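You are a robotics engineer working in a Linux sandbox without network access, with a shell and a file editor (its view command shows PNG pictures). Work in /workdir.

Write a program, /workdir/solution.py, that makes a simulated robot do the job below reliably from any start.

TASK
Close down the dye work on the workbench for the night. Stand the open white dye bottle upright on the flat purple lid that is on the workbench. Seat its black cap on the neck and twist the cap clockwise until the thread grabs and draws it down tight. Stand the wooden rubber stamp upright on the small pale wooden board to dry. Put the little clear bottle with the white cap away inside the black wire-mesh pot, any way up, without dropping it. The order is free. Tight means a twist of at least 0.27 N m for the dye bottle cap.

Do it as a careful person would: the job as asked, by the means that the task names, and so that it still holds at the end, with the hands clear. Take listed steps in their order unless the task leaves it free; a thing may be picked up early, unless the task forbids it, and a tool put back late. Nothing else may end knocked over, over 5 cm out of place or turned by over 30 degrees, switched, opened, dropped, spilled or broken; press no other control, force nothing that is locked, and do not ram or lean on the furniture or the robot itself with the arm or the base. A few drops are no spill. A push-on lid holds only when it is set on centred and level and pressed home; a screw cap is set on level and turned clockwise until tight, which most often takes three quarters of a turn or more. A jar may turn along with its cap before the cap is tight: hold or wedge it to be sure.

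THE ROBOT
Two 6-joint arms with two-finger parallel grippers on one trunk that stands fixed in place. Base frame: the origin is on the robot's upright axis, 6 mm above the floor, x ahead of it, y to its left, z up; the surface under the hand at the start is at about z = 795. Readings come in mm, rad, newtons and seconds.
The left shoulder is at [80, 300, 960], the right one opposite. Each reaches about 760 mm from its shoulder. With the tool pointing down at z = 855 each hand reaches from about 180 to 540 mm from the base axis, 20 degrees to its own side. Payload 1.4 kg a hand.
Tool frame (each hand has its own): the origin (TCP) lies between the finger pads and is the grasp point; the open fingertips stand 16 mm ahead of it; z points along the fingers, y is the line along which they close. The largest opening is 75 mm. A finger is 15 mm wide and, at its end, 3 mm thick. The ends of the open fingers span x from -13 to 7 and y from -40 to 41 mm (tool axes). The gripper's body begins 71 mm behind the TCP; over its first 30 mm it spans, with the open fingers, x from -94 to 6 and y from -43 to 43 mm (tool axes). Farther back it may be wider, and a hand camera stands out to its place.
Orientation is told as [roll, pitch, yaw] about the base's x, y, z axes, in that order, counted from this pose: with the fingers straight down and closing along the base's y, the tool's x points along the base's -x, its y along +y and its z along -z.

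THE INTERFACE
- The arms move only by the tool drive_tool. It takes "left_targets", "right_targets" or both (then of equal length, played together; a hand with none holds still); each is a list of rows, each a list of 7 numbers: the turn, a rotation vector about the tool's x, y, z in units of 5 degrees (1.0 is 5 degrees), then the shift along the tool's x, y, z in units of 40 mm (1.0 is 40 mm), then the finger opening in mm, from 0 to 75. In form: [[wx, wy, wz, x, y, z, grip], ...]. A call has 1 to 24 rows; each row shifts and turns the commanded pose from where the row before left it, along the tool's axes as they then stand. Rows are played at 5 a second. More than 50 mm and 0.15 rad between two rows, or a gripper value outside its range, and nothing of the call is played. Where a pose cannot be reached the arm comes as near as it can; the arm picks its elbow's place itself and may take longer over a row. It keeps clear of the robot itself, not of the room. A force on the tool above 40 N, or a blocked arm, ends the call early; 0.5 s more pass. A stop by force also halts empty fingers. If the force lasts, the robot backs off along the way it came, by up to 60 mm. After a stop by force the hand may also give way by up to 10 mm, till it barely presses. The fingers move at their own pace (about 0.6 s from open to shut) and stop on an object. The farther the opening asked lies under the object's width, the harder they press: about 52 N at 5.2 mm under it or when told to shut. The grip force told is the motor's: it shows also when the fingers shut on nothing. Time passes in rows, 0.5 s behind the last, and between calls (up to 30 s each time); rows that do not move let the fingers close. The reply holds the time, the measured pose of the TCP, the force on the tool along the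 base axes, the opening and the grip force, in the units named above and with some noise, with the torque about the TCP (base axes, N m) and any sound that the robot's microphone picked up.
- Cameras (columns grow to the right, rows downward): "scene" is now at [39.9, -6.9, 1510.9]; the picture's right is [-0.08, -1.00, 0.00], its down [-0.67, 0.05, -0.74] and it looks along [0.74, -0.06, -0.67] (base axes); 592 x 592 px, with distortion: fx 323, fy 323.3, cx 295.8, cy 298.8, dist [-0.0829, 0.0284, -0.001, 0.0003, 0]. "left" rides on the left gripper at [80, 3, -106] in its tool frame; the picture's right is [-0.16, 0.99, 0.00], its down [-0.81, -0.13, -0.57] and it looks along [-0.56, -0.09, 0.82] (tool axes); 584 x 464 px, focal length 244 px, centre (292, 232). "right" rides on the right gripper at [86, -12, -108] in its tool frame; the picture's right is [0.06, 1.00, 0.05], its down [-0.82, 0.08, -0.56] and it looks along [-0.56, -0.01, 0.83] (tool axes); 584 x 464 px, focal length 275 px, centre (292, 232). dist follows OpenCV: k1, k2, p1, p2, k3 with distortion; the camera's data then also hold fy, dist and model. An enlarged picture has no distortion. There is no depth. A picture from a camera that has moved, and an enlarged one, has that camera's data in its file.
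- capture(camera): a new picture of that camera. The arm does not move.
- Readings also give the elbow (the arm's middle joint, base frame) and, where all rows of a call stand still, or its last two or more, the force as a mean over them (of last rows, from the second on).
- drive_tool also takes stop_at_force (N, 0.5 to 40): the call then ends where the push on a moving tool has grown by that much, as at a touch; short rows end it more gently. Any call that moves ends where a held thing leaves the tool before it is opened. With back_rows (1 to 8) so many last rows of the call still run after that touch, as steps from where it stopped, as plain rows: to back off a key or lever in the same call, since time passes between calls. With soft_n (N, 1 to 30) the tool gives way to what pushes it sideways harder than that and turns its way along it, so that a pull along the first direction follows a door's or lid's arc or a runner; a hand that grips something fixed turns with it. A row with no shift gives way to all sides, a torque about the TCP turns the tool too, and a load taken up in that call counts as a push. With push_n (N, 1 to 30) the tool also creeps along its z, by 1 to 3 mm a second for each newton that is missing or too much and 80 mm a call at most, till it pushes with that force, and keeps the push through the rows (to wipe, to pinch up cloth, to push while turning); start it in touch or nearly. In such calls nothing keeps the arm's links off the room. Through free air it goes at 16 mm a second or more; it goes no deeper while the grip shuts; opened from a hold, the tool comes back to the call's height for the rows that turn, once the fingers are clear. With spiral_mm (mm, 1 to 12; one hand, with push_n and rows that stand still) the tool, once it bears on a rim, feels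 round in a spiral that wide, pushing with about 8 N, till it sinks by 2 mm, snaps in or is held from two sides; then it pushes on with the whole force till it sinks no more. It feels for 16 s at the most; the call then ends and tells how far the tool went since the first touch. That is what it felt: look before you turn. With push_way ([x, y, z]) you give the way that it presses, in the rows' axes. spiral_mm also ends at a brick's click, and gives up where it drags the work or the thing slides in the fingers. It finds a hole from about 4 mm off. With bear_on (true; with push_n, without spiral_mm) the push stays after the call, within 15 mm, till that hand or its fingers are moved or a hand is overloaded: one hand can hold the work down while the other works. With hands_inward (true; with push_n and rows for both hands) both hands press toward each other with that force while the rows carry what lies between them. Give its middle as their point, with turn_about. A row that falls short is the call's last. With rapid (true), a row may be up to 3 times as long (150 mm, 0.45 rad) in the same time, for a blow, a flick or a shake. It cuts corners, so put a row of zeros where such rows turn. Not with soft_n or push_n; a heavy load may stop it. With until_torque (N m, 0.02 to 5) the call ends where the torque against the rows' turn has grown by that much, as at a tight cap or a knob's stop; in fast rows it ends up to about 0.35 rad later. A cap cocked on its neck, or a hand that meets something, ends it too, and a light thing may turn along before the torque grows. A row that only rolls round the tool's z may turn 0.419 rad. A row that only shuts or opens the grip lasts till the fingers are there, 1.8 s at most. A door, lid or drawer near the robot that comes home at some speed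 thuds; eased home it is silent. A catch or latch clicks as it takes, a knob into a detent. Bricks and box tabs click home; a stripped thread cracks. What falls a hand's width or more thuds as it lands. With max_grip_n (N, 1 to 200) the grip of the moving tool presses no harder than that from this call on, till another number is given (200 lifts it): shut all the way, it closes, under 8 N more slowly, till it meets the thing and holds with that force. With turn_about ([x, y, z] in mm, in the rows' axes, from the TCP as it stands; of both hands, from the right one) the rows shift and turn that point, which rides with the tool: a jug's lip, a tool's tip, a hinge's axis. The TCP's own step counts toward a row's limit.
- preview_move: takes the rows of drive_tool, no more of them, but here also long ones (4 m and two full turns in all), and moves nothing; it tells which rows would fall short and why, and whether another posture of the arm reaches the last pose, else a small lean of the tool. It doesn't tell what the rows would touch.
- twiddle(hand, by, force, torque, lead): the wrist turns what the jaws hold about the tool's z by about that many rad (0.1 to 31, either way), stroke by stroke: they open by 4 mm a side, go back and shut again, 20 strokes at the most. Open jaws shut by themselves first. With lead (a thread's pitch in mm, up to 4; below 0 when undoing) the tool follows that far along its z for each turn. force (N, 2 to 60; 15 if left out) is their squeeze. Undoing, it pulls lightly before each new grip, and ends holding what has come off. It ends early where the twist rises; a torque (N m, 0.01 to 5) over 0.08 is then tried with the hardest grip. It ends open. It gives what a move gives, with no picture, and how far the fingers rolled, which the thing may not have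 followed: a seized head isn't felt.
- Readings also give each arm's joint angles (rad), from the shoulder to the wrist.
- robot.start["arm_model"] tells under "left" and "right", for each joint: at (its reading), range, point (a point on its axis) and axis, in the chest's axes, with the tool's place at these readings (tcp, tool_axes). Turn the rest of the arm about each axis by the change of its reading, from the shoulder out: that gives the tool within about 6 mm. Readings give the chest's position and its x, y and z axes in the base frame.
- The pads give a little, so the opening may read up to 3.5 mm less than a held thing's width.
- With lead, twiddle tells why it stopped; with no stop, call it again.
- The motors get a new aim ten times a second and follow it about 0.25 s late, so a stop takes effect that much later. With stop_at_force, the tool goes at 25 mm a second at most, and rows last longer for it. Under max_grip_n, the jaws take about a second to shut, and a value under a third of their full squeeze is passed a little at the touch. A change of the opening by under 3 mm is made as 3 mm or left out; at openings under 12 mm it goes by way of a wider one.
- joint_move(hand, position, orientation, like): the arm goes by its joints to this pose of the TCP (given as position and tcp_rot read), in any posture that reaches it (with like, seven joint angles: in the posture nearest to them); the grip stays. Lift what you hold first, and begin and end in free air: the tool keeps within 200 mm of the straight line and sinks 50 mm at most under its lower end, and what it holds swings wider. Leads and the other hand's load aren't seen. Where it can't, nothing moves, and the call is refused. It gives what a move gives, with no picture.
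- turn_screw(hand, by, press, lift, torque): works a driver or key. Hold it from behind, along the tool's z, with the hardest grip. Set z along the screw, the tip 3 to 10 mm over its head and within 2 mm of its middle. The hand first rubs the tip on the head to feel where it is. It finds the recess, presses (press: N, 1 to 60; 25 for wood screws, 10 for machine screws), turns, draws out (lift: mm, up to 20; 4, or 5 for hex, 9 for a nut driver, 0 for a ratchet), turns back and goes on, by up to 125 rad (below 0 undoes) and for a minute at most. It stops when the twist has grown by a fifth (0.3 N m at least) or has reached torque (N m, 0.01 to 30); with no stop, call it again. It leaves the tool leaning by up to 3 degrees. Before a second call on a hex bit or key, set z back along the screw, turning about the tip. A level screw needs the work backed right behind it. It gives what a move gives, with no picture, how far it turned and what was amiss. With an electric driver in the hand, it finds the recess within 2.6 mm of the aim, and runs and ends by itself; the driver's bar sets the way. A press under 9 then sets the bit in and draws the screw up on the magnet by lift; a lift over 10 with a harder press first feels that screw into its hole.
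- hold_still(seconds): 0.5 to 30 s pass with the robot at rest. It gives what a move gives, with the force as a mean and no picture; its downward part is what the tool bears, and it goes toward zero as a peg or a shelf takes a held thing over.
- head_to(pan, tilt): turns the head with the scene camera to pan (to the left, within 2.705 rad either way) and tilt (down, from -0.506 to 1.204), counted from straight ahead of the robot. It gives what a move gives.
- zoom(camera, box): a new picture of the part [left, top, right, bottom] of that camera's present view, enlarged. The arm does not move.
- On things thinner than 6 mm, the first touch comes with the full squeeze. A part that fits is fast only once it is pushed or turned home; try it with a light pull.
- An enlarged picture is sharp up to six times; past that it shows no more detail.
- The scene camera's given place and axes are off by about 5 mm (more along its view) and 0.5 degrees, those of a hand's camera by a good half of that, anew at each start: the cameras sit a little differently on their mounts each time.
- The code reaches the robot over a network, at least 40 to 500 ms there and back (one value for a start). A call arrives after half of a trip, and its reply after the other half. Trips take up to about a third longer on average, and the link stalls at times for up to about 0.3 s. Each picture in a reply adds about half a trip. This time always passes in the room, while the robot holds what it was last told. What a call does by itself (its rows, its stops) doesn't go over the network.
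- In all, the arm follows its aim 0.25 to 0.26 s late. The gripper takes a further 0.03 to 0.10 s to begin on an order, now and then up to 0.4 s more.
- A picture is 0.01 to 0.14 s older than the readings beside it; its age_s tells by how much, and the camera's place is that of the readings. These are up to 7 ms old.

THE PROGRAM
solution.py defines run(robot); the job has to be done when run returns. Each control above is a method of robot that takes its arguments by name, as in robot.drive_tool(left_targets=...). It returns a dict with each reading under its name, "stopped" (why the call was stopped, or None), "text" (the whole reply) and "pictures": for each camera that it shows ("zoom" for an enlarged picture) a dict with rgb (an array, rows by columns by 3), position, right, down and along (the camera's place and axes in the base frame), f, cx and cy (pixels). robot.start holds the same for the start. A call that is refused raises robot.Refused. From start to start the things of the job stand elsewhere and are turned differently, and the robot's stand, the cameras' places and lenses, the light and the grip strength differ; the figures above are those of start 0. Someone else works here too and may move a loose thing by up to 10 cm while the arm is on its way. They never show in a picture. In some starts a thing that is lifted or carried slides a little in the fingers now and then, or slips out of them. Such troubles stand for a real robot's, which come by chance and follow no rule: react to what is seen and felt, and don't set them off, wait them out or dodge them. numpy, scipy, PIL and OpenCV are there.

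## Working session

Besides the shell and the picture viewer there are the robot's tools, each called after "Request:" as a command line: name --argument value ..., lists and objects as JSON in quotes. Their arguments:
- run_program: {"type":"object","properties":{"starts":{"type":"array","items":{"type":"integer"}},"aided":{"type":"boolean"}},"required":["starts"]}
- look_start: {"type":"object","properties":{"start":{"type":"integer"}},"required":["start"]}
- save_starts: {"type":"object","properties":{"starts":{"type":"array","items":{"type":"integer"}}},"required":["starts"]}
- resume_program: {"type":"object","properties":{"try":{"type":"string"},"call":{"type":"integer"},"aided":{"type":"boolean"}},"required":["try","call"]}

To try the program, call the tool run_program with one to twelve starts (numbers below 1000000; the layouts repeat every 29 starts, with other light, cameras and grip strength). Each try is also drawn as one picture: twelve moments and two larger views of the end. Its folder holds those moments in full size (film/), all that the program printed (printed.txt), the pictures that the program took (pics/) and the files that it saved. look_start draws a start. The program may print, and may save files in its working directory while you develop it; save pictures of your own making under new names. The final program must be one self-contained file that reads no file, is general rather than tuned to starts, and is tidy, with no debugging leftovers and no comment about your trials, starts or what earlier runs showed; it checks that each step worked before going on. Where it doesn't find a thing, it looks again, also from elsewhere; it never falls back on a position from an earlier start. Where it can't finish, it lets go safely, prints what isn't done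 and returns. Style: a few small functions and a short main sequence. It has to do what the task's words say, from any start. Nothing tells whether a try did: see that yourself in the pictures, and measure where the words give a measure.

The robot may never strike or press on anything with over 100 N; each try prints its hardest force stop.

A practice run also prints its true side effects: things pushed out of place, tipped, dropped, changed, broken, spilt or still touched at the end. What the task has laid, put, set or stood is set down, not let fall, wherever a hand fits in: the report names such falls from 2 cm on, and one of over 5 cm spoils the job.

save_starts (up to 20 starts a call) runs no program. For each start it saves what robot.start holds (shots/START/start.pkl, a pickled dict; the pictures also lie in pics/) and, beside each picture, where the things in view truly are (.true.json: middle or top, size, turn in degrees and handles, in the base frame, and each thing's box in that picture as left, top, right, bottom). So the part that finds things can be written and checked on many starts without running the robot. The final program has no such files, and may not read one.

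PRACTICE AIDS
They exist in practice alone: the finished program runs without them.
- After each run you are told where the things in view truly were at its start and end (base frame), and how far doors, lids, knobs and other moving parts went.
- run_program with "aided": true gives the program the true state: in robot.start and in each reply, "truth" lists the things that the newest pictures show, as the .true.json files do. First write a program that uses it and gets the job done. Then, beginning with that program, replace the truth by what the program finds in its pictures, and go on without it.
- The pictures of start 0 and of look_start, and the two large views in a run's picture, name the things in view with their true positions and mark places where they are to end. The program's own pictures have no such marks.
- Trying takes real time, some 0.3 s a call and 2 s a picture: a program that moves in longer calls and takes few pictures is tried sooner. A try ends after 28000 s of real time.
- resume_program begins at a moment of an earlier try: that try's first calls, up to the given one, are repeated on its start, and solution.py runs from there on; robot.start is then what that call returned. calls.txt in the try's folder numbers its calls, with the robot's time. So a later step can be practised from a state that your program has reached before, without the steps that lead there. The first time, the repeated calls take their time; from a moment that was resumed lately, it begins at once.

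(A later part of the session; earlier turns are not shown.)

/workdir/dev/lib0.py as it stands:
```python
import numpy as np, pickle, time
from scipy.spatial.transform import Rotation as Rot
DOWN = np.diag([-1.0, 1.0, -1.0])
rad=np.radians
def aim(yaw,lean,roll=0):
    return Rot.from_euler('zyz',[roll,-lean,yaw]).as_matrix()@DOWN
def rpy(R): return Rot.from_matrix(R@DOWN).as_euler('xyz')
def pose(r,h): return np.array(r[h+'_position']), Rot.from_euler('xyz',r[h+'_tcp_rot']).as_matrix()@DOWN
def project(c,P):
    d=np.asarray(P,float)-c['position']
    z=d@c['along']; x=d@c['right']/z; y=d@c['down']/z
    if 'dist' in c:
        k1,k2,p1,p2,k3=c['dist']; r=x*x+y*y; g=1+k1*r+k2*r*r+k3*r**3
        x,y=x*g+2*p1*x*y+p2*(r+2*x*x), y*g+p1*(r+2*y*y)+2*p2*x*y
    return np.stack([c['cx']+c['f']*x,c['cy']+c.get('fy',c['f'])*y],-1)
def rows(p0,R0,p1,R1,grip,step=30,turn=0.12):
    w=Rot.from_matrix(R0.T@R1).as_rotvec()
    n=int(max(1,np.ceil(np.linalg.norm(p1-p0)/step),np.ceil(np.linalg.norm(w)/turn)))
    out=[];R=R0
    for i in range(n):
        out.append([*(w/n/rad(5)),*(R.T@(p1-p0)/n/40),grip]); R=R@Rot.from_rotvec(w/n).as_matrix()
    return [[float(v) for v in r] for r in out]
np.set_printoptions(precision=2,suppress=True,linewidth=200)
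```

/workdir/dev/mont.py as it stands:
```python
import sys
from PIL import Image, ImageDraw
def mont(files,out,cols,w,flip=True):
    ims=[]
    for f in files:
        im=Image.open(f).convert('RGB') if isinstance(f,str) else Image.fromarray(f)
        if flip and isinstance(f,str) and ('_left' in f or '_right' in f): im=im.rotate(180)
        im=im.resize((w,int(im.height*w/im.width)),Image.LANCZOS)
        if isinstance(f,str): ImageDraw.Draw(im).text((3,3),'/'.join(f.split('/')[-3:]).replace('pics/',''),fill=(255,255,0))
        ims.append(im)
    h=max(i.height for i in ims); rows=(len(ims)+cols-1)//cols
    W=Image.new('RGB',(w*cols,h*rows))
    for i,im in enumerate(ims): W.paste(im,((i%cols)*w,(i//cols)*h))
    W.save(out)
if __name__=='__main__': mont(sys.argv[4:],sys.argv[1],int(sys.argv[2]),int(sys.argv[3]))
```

View /tmp/m.png

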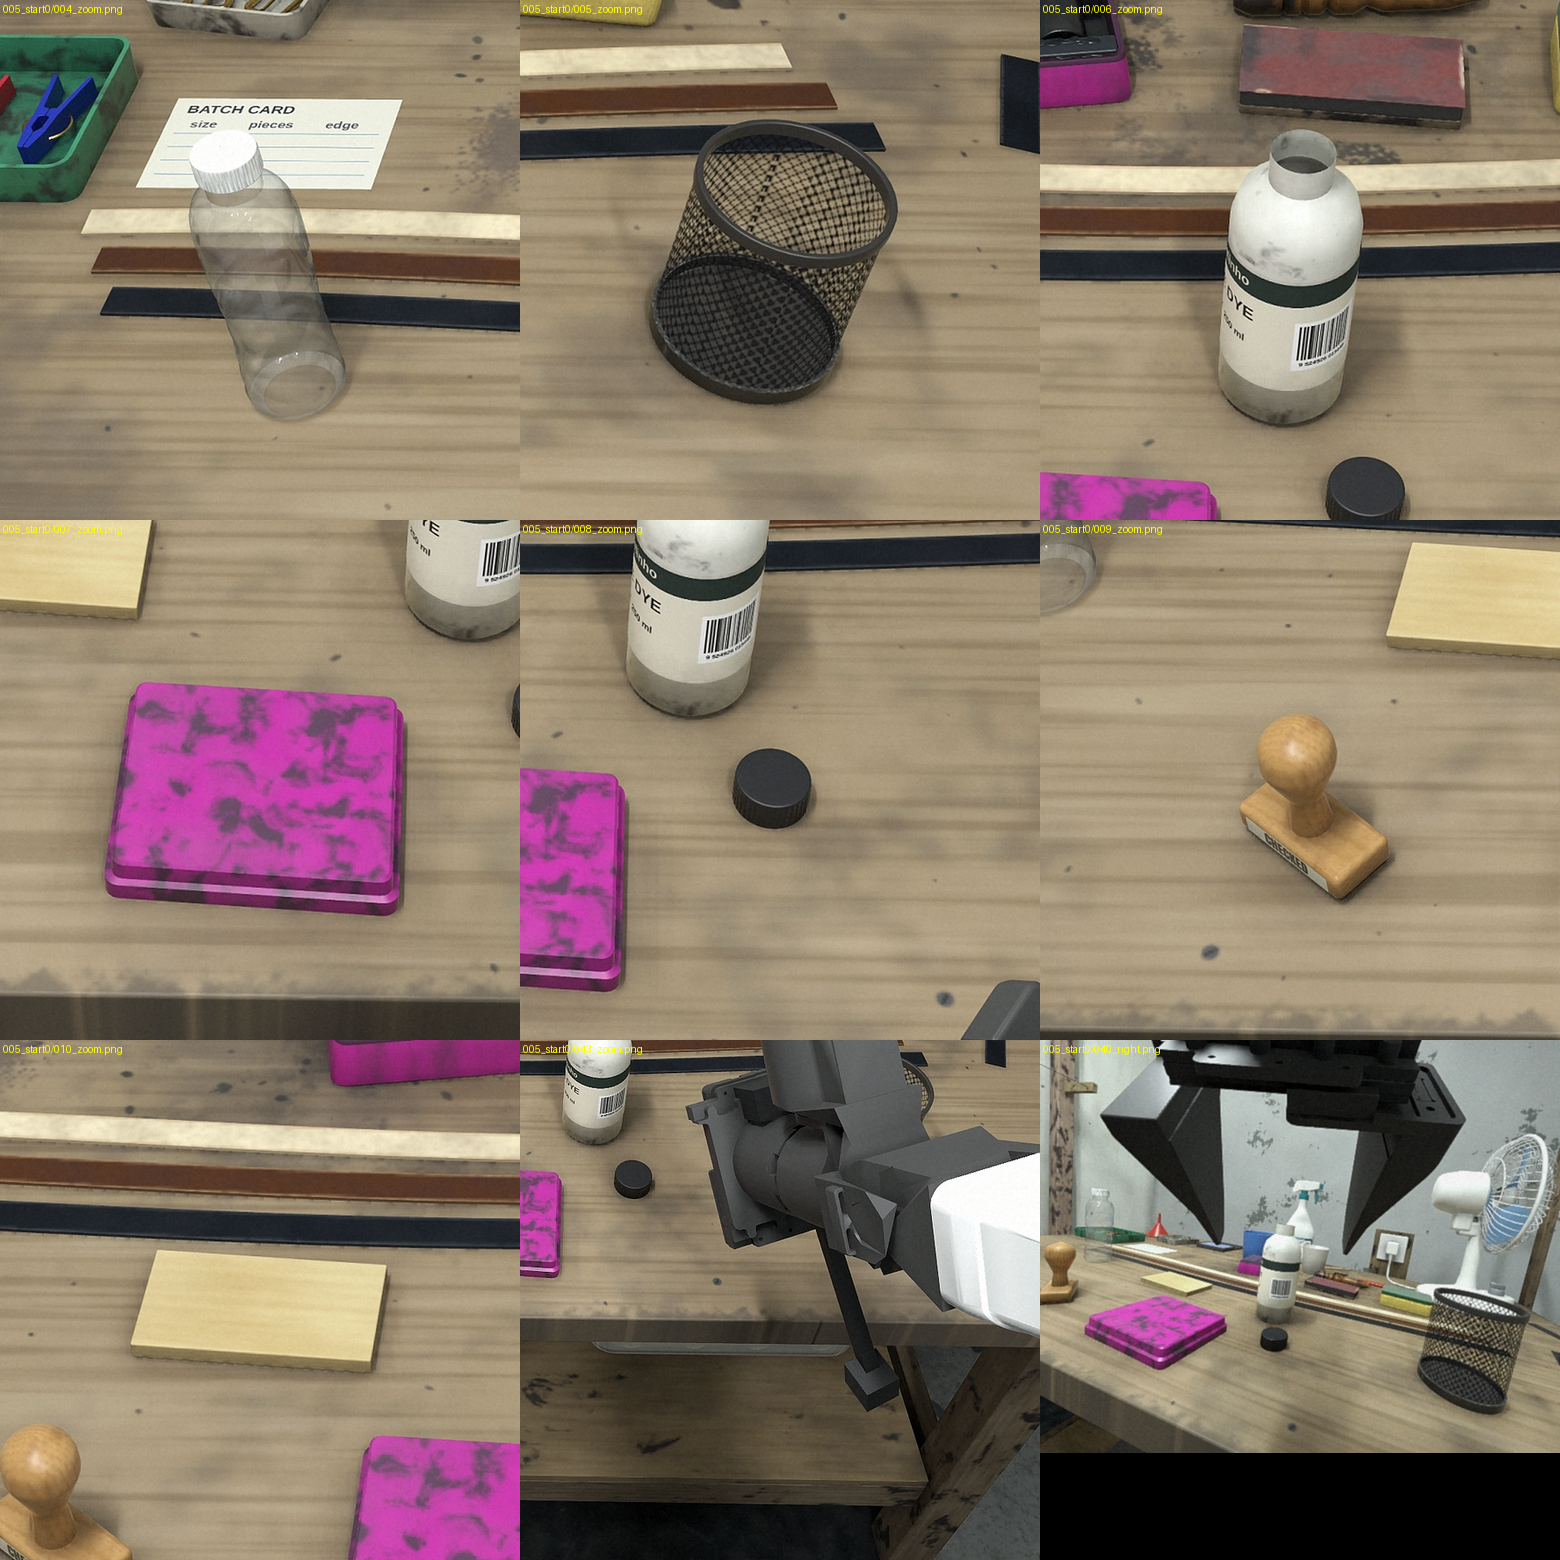

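```bash
cd /workdir; cat >> dev/lib0.py <<'EOF'
class Arm:
    def __init__(s,robot,h):
        s.robot,s.h=robot,h; s.r=robot.start; s.p,s.R=pose(s.r,h); s.grip=75; s.side=1 if h=='left' else -1
        m=robot.start['arm_model'][h]; P=np.array(m['point'])+robot.start['chest position']
        s.base=P[0]; s.rng=np.array(m['range'])
    def ik(s,p,R):
        W=p+R@[-44,0,-166.3]; d=W-s.base; yaw=np.arctan2(d[1],d[0])
        e=np.array([np.cos(yaw),np.sin(yaw),0]); n=np.array([-e[1],e[0],0]); z=R[:,2]
        g=np.arctan2(z[2],z@e); q5=np.arcsin(z@n)
        w=np.array([d@e-20-74*np.cos(g),W[2]-960-74*np.sin(g)]); L=np.linalg.norm(w)
        if L>510: return None
        a=np.arctan2(w[1],w[0])+np.arccos(np.clip((264**2+L*L-252.2**2)/(2*264*L),-1,1))
        b=np.arctan2(w[1]-264*np.sin(a),w[0]-264*np.cos(a))
        ax=np.cross(n,z); ax/=np.linalg.norm(ax)
        q6=np.arctan2(np.cross(ax,R[:,0])@z,ax@R[:,0])
        q=np.array([yaw,np.pi/2-a,a-b+0.2403,b-g-0.2403,q5,q6])
        if abs(q[3])>1.5 or abs(q5)>1.45 or abs(q6)>2.0 or q[2]>3.0 or q[1]<-1.5: return None
        return q
    def drive(s,rs,**k):
        for i in range(0,len(rs),24):
            s.r=s.robot.drive_tool(**{s.h+'_targets':rs[i:i+24]},**k)
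            if s.r['stopped']:
                print('STOP',s.h,s.r['stopped']); s.p,s.R=pose(s.r,s.h); return False
        return True
    def go(s,p,R=None,step=30,turn=0.12,**k):
        p=np.array(p,float); R=s.R if R is None else R
        rs=rows(s.p,s.R,p,R,s.grip,step,turn); s.p,s.R=p,R
        return s.drive(rs+[[0,0,0,0,0,0,s.grip]],**k)
    def jaws(s,g,**k):
        s.grip=g; s.drive([[0,0,0,0,0,0,g]]*3,**k); return s.r[s.h+'_opening']
    def now(s): return pose(s.r,s.h)
    def bearing(s,p): return np.arctan2(p[1]-s.base[1],p[0]-s.base[0])
    def park(s): s.go([230,s.side*130,1040.],aim(rad(-45*s.side),rad(50)),step=45,turn=0.14)
    def lean_for(s,p,lo):
        for l in range(lo,91,2):
            if s.ik(np.array(p,float),aim(s.bearing(p),rad(l))) is not None: return rad(l)
        return None
def zoom_at(robot,name,c,P,half):
    u,v=project(c,P); H,W=c['rgb'].shape[:2]; hv=half*H/W
    u=np.clip(u,half,W-half); v=np.clip(v,hv,H-hv)
    return robot.zoom(camera=name,box=[int(u-half),int(v-hv),int(u+half),int(v+hv)])
UP=np.array([0,0,1.])
EOF
cat dev/lib0.py > solution.py; cat >> solution.py <<'EOF'
def run(robot):
    L,Rr=Arm(robot,'left'),Arm(robot,'right'); log=[]
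    def keep(tag,r,a=None):
        c=list(r['pictures'].values())[0]
        log.append(dict(tag=tag,cam=c,truth=r['truth'],read=None if a is None else {k:v for k,v in a.r.items() if k not in('pictures','truth')},hand=a and a.h)); return c
    for a in (L,Rr):
        a.go(a.p+[-60,0,60]); a.park()
    r=robot.capture(camera='scene'); c=keep('scene',r); T={t['name']:t for t in r['truth']}
    z0=T['test board']['foot_top_z'][0]
    for n in ['small bottle','pen pot','dye bottle','roller box lid','dye bottle cap','rubber stamp','test board']:
        keep('z:'+n,zoom_at(robot,'scene',c,T[n]['centre'],c['f']*0.14))
    for n,back,h,lo in [('dye bottle',90,100,55),('dye bottle cap',15,70,30),('pen pot',20,230,50),('roller box lid',10,170,55),('rubber stamp',20,130,40),('small bottle',75,150,50),('test board',10,120,45)]:
        P=np.array(T[n]['centre']); P[2]=z0+h
        a=min((L,Rr),key=lambda a:np.linalg.norm(P-a.base)); b=a.bearing(P); e=np.array([np.cos(b),np.sin(b),0])
        P=P-back*e; l=a.lean_for(P,lo); R=aim(b,l)
        blocked=False
        for m in ['small bottle','pen pot','dye bottle','rubber stamp']:
            d=np.array(T[m]['centre'])-P; 
            if m!=n and -220<d@e<50 and abs(np.cross(e,d)[2])<100: blocked=True
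        if blocked: P[2]=z0+250; l=a.lean_for(P,lo); R=aim(b,l)
        hi=P.copy(); hi[2]=z0+270; Rh=aim(b,a.lean_for(hi,50))
        mid=a.base+330*e; mid[2]=hi[2]
        a.go(mid,aim(b,rad(35))); keep('o:'+n,robot.capture(camera=a.h),a)
        a.go(hi,Rh); a.go(P,R); cc=keep('h:'+n,robot.capture(camera=a.h),a)
        print(n,a.h,np.degrees(l),blocked,a.now()[0]-P,a.ik(*a.now()),a.r[a.h+'_joint angles'])
        a.go(hi,Rh); a.go(mid,aim(b,rad(35))); keep('o2:'+n,robot.capture(camera=a.h),a); a.park()
    r=robot.capture(camera='scene'); keep('scene',r)
    pickle.dump(log,open('log.pkl','wb'))
EOF
```

```text
(no output)
```

Request:
run_program --starts '[0,2,3,7,10,14]' --aided true

```text
start 0: the program ran to its end; ended at 94 s after 76 calls; force stops 0; side effects: none; picture: runs/006_start0/film.png
truly, at the start (base frame, mm): small bottle middle [729.0, 253.0, 869.0], turned -104.0 degrees; pen pot middle [593.0, -400.0, 843.0], turned -153.0 degrees; dye bottle middle [655.0, -167.0, 865.0], turned 178.0 degrees; roller box lid middle [549.0, -62.0, 804.0], turned 80.0 degrees; rubber stamp middle [566.0, 117.0, 833.0], turned -135.0 degrees; test board middle [693.0, 32.0, 799.0], turned -10.0 degrees; dye bottle cap middle [581.0, -191.0, 802.0], turned 19.0 degrees; bottle cap middle [729.0, 253.0, 940.0], turned -104.0 degrees; 19 mm leather strap middle [745.0, -77.0, 796.0], its own corners [[716.0, -205.0, 796.0], [718.0, -516.0, 796.0], [809.0, 359.0, 796.0], [742.0, 41.0, 796.0]], 100% lying open
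truly, at the end (base frame, mm): small bottle middle [729.0, 253.0, 869.0], turned -104.0 degrees; pen pot middle [593.0, -400.0, 843.0], turned -153.0 degrees; dye bottle middle [655.0, -167.0, 865.0], turned 178.0 degrees; roller box lid middle [549.0, -62.0, 804.0], turned 80.0 degrees; rubber stamp middle [566.0, 117.0, 833.0], turned -135.0 degrees; test board middle [693.0, 32.0, 799.0], turned -10.0 degrees; dye bottle cap middle [581.0, -191.0, 802.0], turned 19.0 degrees
truly, parts that move: dye roller turns from 0 (shut) to 360 (open) degrees: -0 at the start, -0 to -0 on the way, -0 at the end; roller box flap turns from 0 (shut) to 115 (open) degrees: -0 at the start, -0 to -0 on the way, -0 at the end; desk fan vanes turns from 0 (shut) to 180 (open) degrees: 0 at the start, 0 to 0 on the way, 0 at the end; peg jaw turns from 0 (shut) to 27 (open) degrees: -0 at the start, -0 to -0 on the way, -0 at the end; peg jaw turns from 0 (shut) to 27 (open) degrees: -0 at the start, -0 to -0 on the way, -0 at the end
dye bottle right 55.0 False [0.54 0.62 5.8 ] [ 0.22  0.43  1.91 -0.17  0.    0.  ] [0.22, 0.428, 0.0, 1.916, -0.175, 1.567, 0.0]
dye bottle cap right 29.999999999999996 False [-2.32 -0.53  0.5 ] [ 0.21  0.7   1.38  0.54  0.   -0.  ] [0.206, 0.7, 0.0, 1.382, 0.536, 1.571, 0.0]
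pen pot right 50.0 False [-1.14  0.21 -2.6 ] [-0.19  0.37  1.43  0.48  0.01 -0.  ] [-0.187, 0.367, 0.0, 1.426, 0.483, 1.566, -0.002]
roller box lid right 55.0 False [-0.41  1.47 -1.6 ] [ 0.46  0.39  1.69  0.11 -0.    0.  ] [0.457, 0.389, 0.0, 1.689, 0.106, 1.574, 0.002]
rubber stamp left 40.0 False [ 0.91 -1.3   7.5 ] [-0.35  0.51  1.5   0.42  0.   -0.  ] [0.349, 0.506, 0.0, 1.501, 0.422, 1.571, 0.0]
small bottle left 50.0 False [ 0.11 -1.07 -1.  ] [-0.07  0.7   1.23  0.34 -0.    0.  ] [0.072, 0.702, 0.0, 1.229, 0.342, 1.571, -0.003]
test board left 67.0 True [-0.89 -1.4  -7.6 ] [-0.4   0.9   0.72  0.36 -0.   -0.  ] [0.403, 0.901, 0.0, 0.717, 0.365, 1.571, 0.002]

start 2: the program crashed; ended at 13 s after 9 calls; force stops 0; side effects: none; picture: runs/006_start2/film.png
truly, at the start (base frame, mm): small bottle middle [673.0, 337.0, 877.0], turned 84.0 degrees; pen pot middle [530.0, -359.0, 851.0], turned 57.0 degrees; dye bottle middle [592.0, -220.0, 873.0], turned -129.0 degrees; roller box lid middle [671.0, -52.0, 812.0], turned 2.0 degrees; rubber stamp middle [594.0, 217.0, 841.0], turned 47.0 degrees; test board middle [648.0, 97.0, 807.0], turned 49.0 degrees; bottle cap middle [673.0, 337.0, 948.0], turned 84.0 degrees; dye bottle cap middle [659.0, -170.0, 810.0], turned -26.0 degrees
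truly, at the end (base frame, mm): small bottle middle [673.0, 337.0, 877.0], turned 84.0 degrees; pen pot middle [530.0, -359.0, 851.0], turned 57.0 degrees; dye bottle middle [592.0, -220.0, 873.0], turned -129.0 degrees; roller box lid middle [671.0, -52.0, 812.0], turned 2.0 degrees; rubber stamp middle [594.0, 217.0, 841.0], turned 47.0 degrees; test board middle [648.0, 97.0, 807.0], turned 49.0 degrees
Traceback (most recent call last):
  File "solution.py", line 76, in run
    keep('z:'+n,zoom_at(robot,'scene',c,T[n]['centre'],c['f']*0.14))
                                        ~^^^
KeyError: 'dye bottle cap'

start 3: the program crashed; ended at 10 s after 9 calls; force stops 0; side effects: none; picture: runs/006_start3/film.png
truly, at the start (base frame, mm): small bottle middle [707.0, 345.0, 881.0], turned 160.0 degrees; pen pot middle [579.0, -345.0, 856.0], turned 29.0 degrees; dye bottle middle [713.0, -289.0, 878.0], turned 131.0 degrees; roller box lid middle [685.0, -34.0, 817.0], turned 0.0 degrees; rubber stamp middle [613.0, 290.0, 846.0], turned 158.0 degrees; test board middle [683.0, 90.0, 811.0], turned 61.0 degrees; dye bottle cap middle [668.0, -177.0, 814.0], turned 30.0 degrees; bottle cap middle [707.0, 345.0, 952.0], turned 160.0 degrees
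truly, at the end (base frame, mm): small bottle middle [707.0, 345.0, 881.0], turned 160.0 degrees; pen pot middle [579.0, -345.0, 856.0], turned 29.0 degrees; dye bottle middle [713.0, -289.0, 878.0], turned 131.0 degrees; roller box lid middle [685.0, -34.0, 817.0], turned 0.0 degrees; rubber stamp middle [613.0, 290.0, 846.0], turned 158.0 degrees; test board middle [683.0, 90.0, 811.0], turned 61.0 degrees
Traceback (most recent call last):
  File "solution.py", line 76, in run
    keep('z:'+n,zoom_at(robot,'scene',c,T[n]['centre'],c['f']*0.14))
                                        ~^^^
KeyError: 'dye bottle cap'

start 7: the program crashed; ended at 9 s after 9 calls; force stops 0; side effects: none; picture: runs/006_start7/film.png
truly, at the start (base frame, mm): small bottle middle [711.0, 316.0, 868.0], turned -43.0 degrees; pen pot middle [658.0, -300.0, 843.0], turned 7.0 degrees; dye bottle middle [736.0, -88.0, 865.0], turned -108.0 degrees; roller box lid middle [605.0, 91.0, 804.0], turned -55.0 degrees; rubber stamp middle [606.0, 228.0, 833.0], turned 3.0 degrees; test board middle [713.0, 182.0, 798.0], turned 5.0 degrees; bottle cap middle [711.0, 316.0, 939.0], turned -43.0 degrees; dye bottle cap middle [631.0, -93.0, 801.0], turned 22.0 degrees
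truly, at the end (base frame, mm): small bottle middle [711.0, 316.0, 868.0], turned -43.0 degrees; pen pot middle [658.0, -300.0, 843.0], turned 7.0 degrees; dye bottle middle [736.0, -88.0, 865.0], turned -108.0 degrees; roller box lid middle [605.0, 91.0, 804.0], turned -55.0 degrees; rubber stamp middle [606.0, 228.0, 833.0], turned 3.0 degrees; test board middle [713.0, 182.0, 798.0], turned 5.0 degrees
Traceback (most recent call last):
  File "solution.py", line 76, in run
    keep('z:'+n,zoom_at(robot,'scene',c,T[n]['centre'],c['f']*0.14))
                                        ~^^^
KeyError: 'dye bottle cap'

start 10: the program ran to its end; ended at 98 s after 76 calls; force stops 0; side effects: none; picture: runs/006_start10/film.png
truly, at the start (base frame, mm): small bottle middle [729.0, 222.0, 868.0], turned -78.0 degrees; pen pot middle [541.0, -408.0, 843.0], turned 61.0 degrees; dye bottle middle [642.0, -400.0, 865.0], turned -173.0 degrees; roller box lid middle [662.0, -113.0, 804.0], turned -100.0 degrees; rubber stamp middle [582.0, 177.0, 833.0], turned -79.0 degrees; test board middle [715.0, 20.0, 798.0], turned 172.0 degrees; dye bottle cap middle [580.0, -224.0, 801.0], turned 0.0 degrees; bottle cap middle [729.0, 222.0, 939.0], turned -78.0 degrees
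truly, at the end (base frame, mm): small bottle middle [729.0, 222.0, 868.0], turned -78.0 degrees; pen pot middle [541.0, -408.0, 843.0], turned 61.0 degrees; dye bottle middle [642.0, -400.0, 865.0], turned -173.0 degrees; roller box lid middle [662.0, -113.0, 804.0], turned -100.0 degrees; rubber stamp middle [582.0, 177.0, 833.0], turned -79.0 degrees; test board middle [715.0, 20.0, 798.0], turned 172.0 degrees; dye bottle cap middle [580.0, -224.0, 801.0], turned 0.0 degrees
truly, parts that move: dye roller turns from 0 (shut) to 360 (open) degrees: -0 at the start, -0 to -0 on the way, -0 at the end; roller box flap turns from 0 (shut) to 115 (open) degrees: -0 at the start, -0 to -0 on the way, -0 at the end; peg jaw turns from 0 (shut) to 27 (open) degrees: -0 at the start, -0 to -0 on the way, -0 at the end
dye bottle right 55.0 True [ 0.6   0.17 -8.2 ] [-0.17  0.23  1.59  0.38  0.   -0.  ] [-0.169, 0.232, 0.0, 1.593, 0.375, 1.569, -0.002]
dye bottle cap right 29.999999999999996 False [-1.16 -1.13  6.1 ] [ 0.14  0.66  1.42  0.53  0.   -0.  ] [0.143, 0.663, 0.0, 1.421, 0.525, 1.569, -0.003]
pen pot right 50.0 False [-1.59 -0.98  0.2 ] [-0.23  0.16  1.68  0.42  0.01 -0.  ] [-0.225, 0.166, 0.0, 1.679, 0.422, 1.564, -0.003]
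roller box lid right 55.0 False [-1.25  1.37 -8.4 ] [ 0.3   0.75  1.15  0.31 -0.   -0.  ] [0.304, 0.749, 0.0, 1.145, 0.305, 1.573, -0.003]
rubber stamp left 40.0 False [-0.03 -0.69  7.5 ] [-0.23  0.5   1.51  0.42 -0.    0.  ] [0.232, 0.497, 0.0, 1.511, 0.422, 1.569, -0.002]
small bottle left 50.0 True [-3.2   1.82  9.1 ] [-0.11  0.75  0.71  0.79 -0.    0.  ] [0.113, 0.75, 0.0, 0.712, 0.796, 1.569, -0.002]
test board left 73.0 True [-2.4   2.07 -6.3 ] [-0.4   0.94  0.72  0.22  0.    0.  ] [0.403, 0.948, 0.0, 0.71, 0.22, 1.574, -0.002]

start 14: the program crashed; ended at 9 s after 9 calls; force stops 0; side effects: none; picture: runs/006_start14/film.png
truly, at the start (base frame, mm): small bottle middle [626.0, -239.0, 875.0], turned 44.0 degrees; pen pot middle [341.0, -718.0, 849.0], turned -128.0 degrees; dye bottle middle [470.0, -597.0, 871.0], turned -160.0 degrees; roller box lid middle [490.0, -451.0, 810.0], turned 42.0 degrees; rubber stamp middle [739.0, -163.0, 839.0], turned -97.0 degrees; test board middle [670.0, -329.0, 805.0], turned -63.0 degrees; bottle cap middle [626.0, -239.0, 946.0], turned 44.0 degrees; 19 mm leather strap middle [624.0, -506.0, 801.0], its own corners [[527.0, -595.0, 801.0], [351.0, -852.0, 801.0], [925.0, -185.0, 801.0], [689.0, -408.0, 801.0]], 100% lying open; 19 mm leather strap middle [657.0, -515.0, 801.0], its own corners [[543.0, -622.0, 801.0], [383.0, -860.0, 801.0], [958.0, -193.0, 801.0], [943.0, -181.0, 801.0]], 100% lying open; 19 mm leather strap middle [689.0, -523.0, 801.0], its own corners [[558.0, -650.0, 801.0], [416.0, -867.0, 801.0], [989.0, -200.0, 801.0], [974.0, -188.0, 801.0]], 100% lying open; dye roller middle [645.0, 597.0, 821.0], turned to -0.0 degrees (shut 0.0, open 360.0); roller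 box middle [627.0, 612.0, 816.0], turned -42.0 degrees; dye roller middle [729.0, -595.0, 821.0], turned to -0.0 degrees (shut 0.0, open 360.0)
truly, at the end (base frame, mm): small bottle middle [626.0, -239.0, 875.0], turned 44.0 degrees; pen pot middle [341.0, -718.0, 849.0], turned -128.0 degrees; dye bottle middle [470.0, -597.0, 871.0], turned -160.0 degrees; roller box lid middle [490.0, -451.0, 810.0], turned 42.0 degrees; rubber stamp middle [739.0, -163.0, 839.0], turned -97.0 degrees; test board middle [670.0, -329.0, 805.0], turned -63.0 degrees; bottle cap middle [626.0, -239.0, 946.0], turned 44.0 degrees
truly, parts that move: dye roller turns from 0 (shut) to 360 (open) degrees: -0 at the start, -0 to -0 on the way, -0 at the end; dye roller turns from 0 (shut) to 360 (open) degrees: -0 at the start, -0 to -0 on the way, -0 at the end; dye roller turns from 0 (shut) to 360 (open) degrees: -0 at the start, -0 to -0 on the way, -0 at the end
Traceback (most recent call last):
  File "solution.py", line 76, in run
    keep('z:'+n,zoom_at(robot,'scene',c,T[n]['centre'],c['f']*0.14))
                                        ~^^^
KeyError: 'dye bottle cap'
```

```bash
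ls /workdir/runs /workdir/runs/*start14; df -h /workdir
```

```text
/workdir/runs:
002_start13
005_start0
006_start0
006_start10
006_start14
006_start2
006_start3
006_start7

/workdir/runs/006_start14:
calls.txt
film
film.png
pics
printed.txt
solution.py
Filesystem      Size  Used Avail Use% Mounted on
/dev/vda        252G  1.7G   80G   3% /
```

```bash
cd /workdir/dev; python3 -c "
import pickle,numpy as np
from mont import mont
from lib0 import *
import cv2
ims=[]
for s,tags in [(0,['h:dye bottle','h:dye bottle cap','h:pen pot','h:roller box lid','h:rubber stamp','h:small bottle']),(10,['h:dye bottle cap','o:roller box lid','h:rubber stamp'])]:
  for e in pickle.load(open(f'../runs/006_start{s}/log.pkl','rb')):
    if e['tag'] in tags:
        im=e['cam']['rgb'].copy()
        for t in e['truth']:
            u,v=project(e['cam'],t['centre']); cv2.circle(im,(int(u),int(v)),3,(0,255,0),-1)
        ims.append(im[::-1,::-1])
mont(ims,'/tmp/m.png',3,584)
"
```

```text
(no output)
```

View /tmp/m.png

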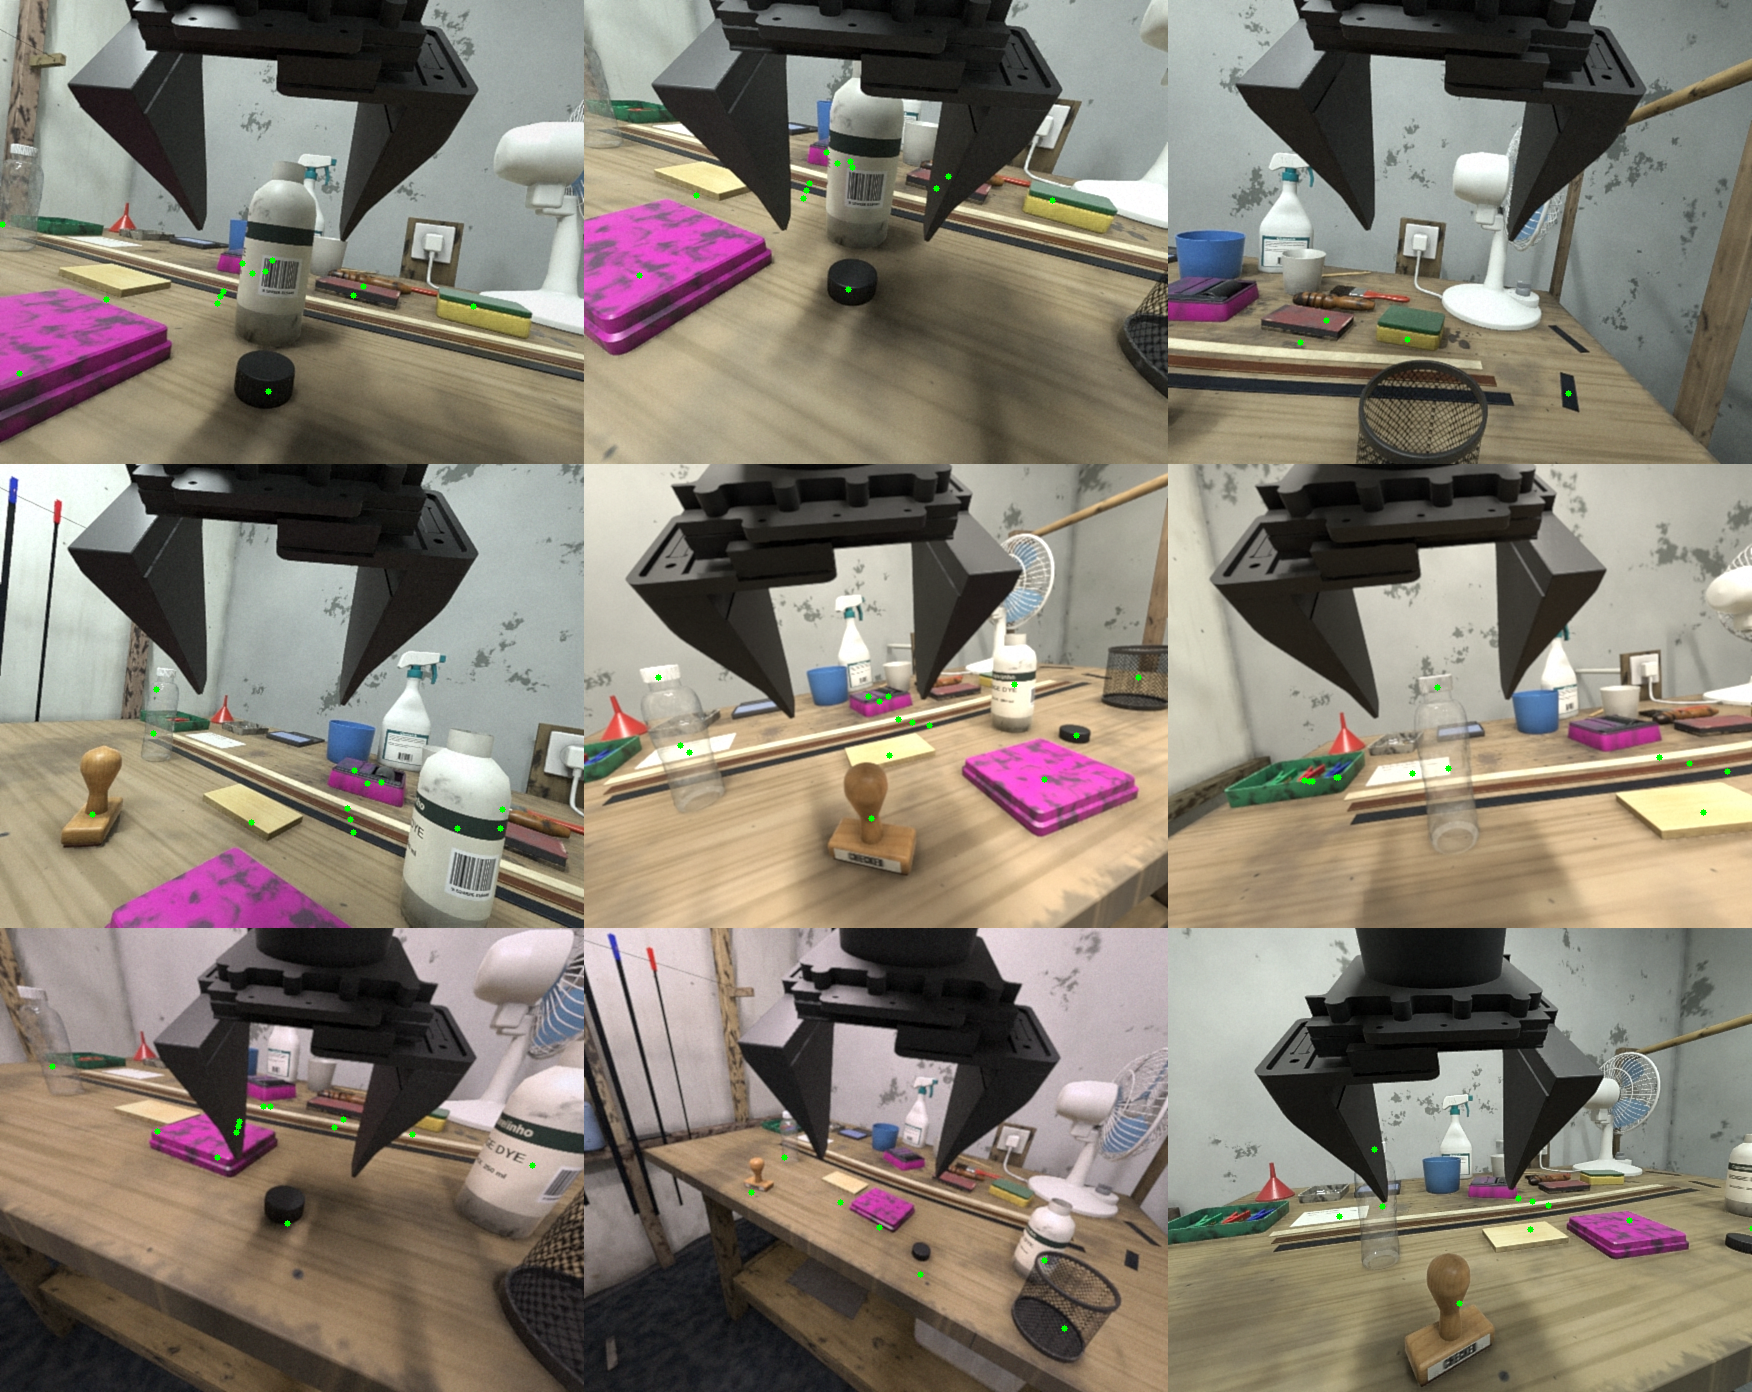

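```bash
cd /workdir; python3 - <<'EOF'
s=open('solution.py').read()
a=s.index("    r=robot.capture(camera='scene'); c=keep('scene',r)"); b=s.index("    for n,back,h,lo in")
s=s[:a]+'''    r=robot.capture(camera='scene'); c=keep('scene0',r); T={t['name']:t for t in r['truth']}
    d=np.array(T['roller box lid']['centre'])-c['position']
    robot.head_to(pan=float(np.arctan2(d[1],d[0])),tilt=0.8)
    c=keep('scene',robot.capture(camera='scene'))
    w=min(0.29*c['f'],98)
    for k in (-1,0,1):
        u=296+k*(2*w-4)
        r=robot.zoom(camera='scene',box=[int(u-w),int(296-w),int(u+w),int(296+w)]); keep('tile',r); T.update({t['name']:t for t in r['truth']})
    z0=T['test board']['foot_top_z'][0]
    for n in ['small bottle','pen pot','dye bottle','rubber stamp']:
        keep('z:'+n,zoom_at(robot,'scene',c,T[n]['centre'],c['f']*0.14))
'''+s[b:]
s=s.replace("        print(n,a.h,np.degrees(l)","        #print(n,a.h,np.degrees(l)")
s=s.replace("; keep('o2:'+n,robot.capture(camera=a.h),a)","").replace("    r=robot.capture(camera='scene'); keep('scene',r)\n","")
s=s.replace("('pen pot',20,230,50),('roller box lid',10,170,55)","('pen pot',90,200,40),('roller box lid',40,150,55)")
open('solution.py','w').write(s)
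EOF
```

```text
(no output)
```

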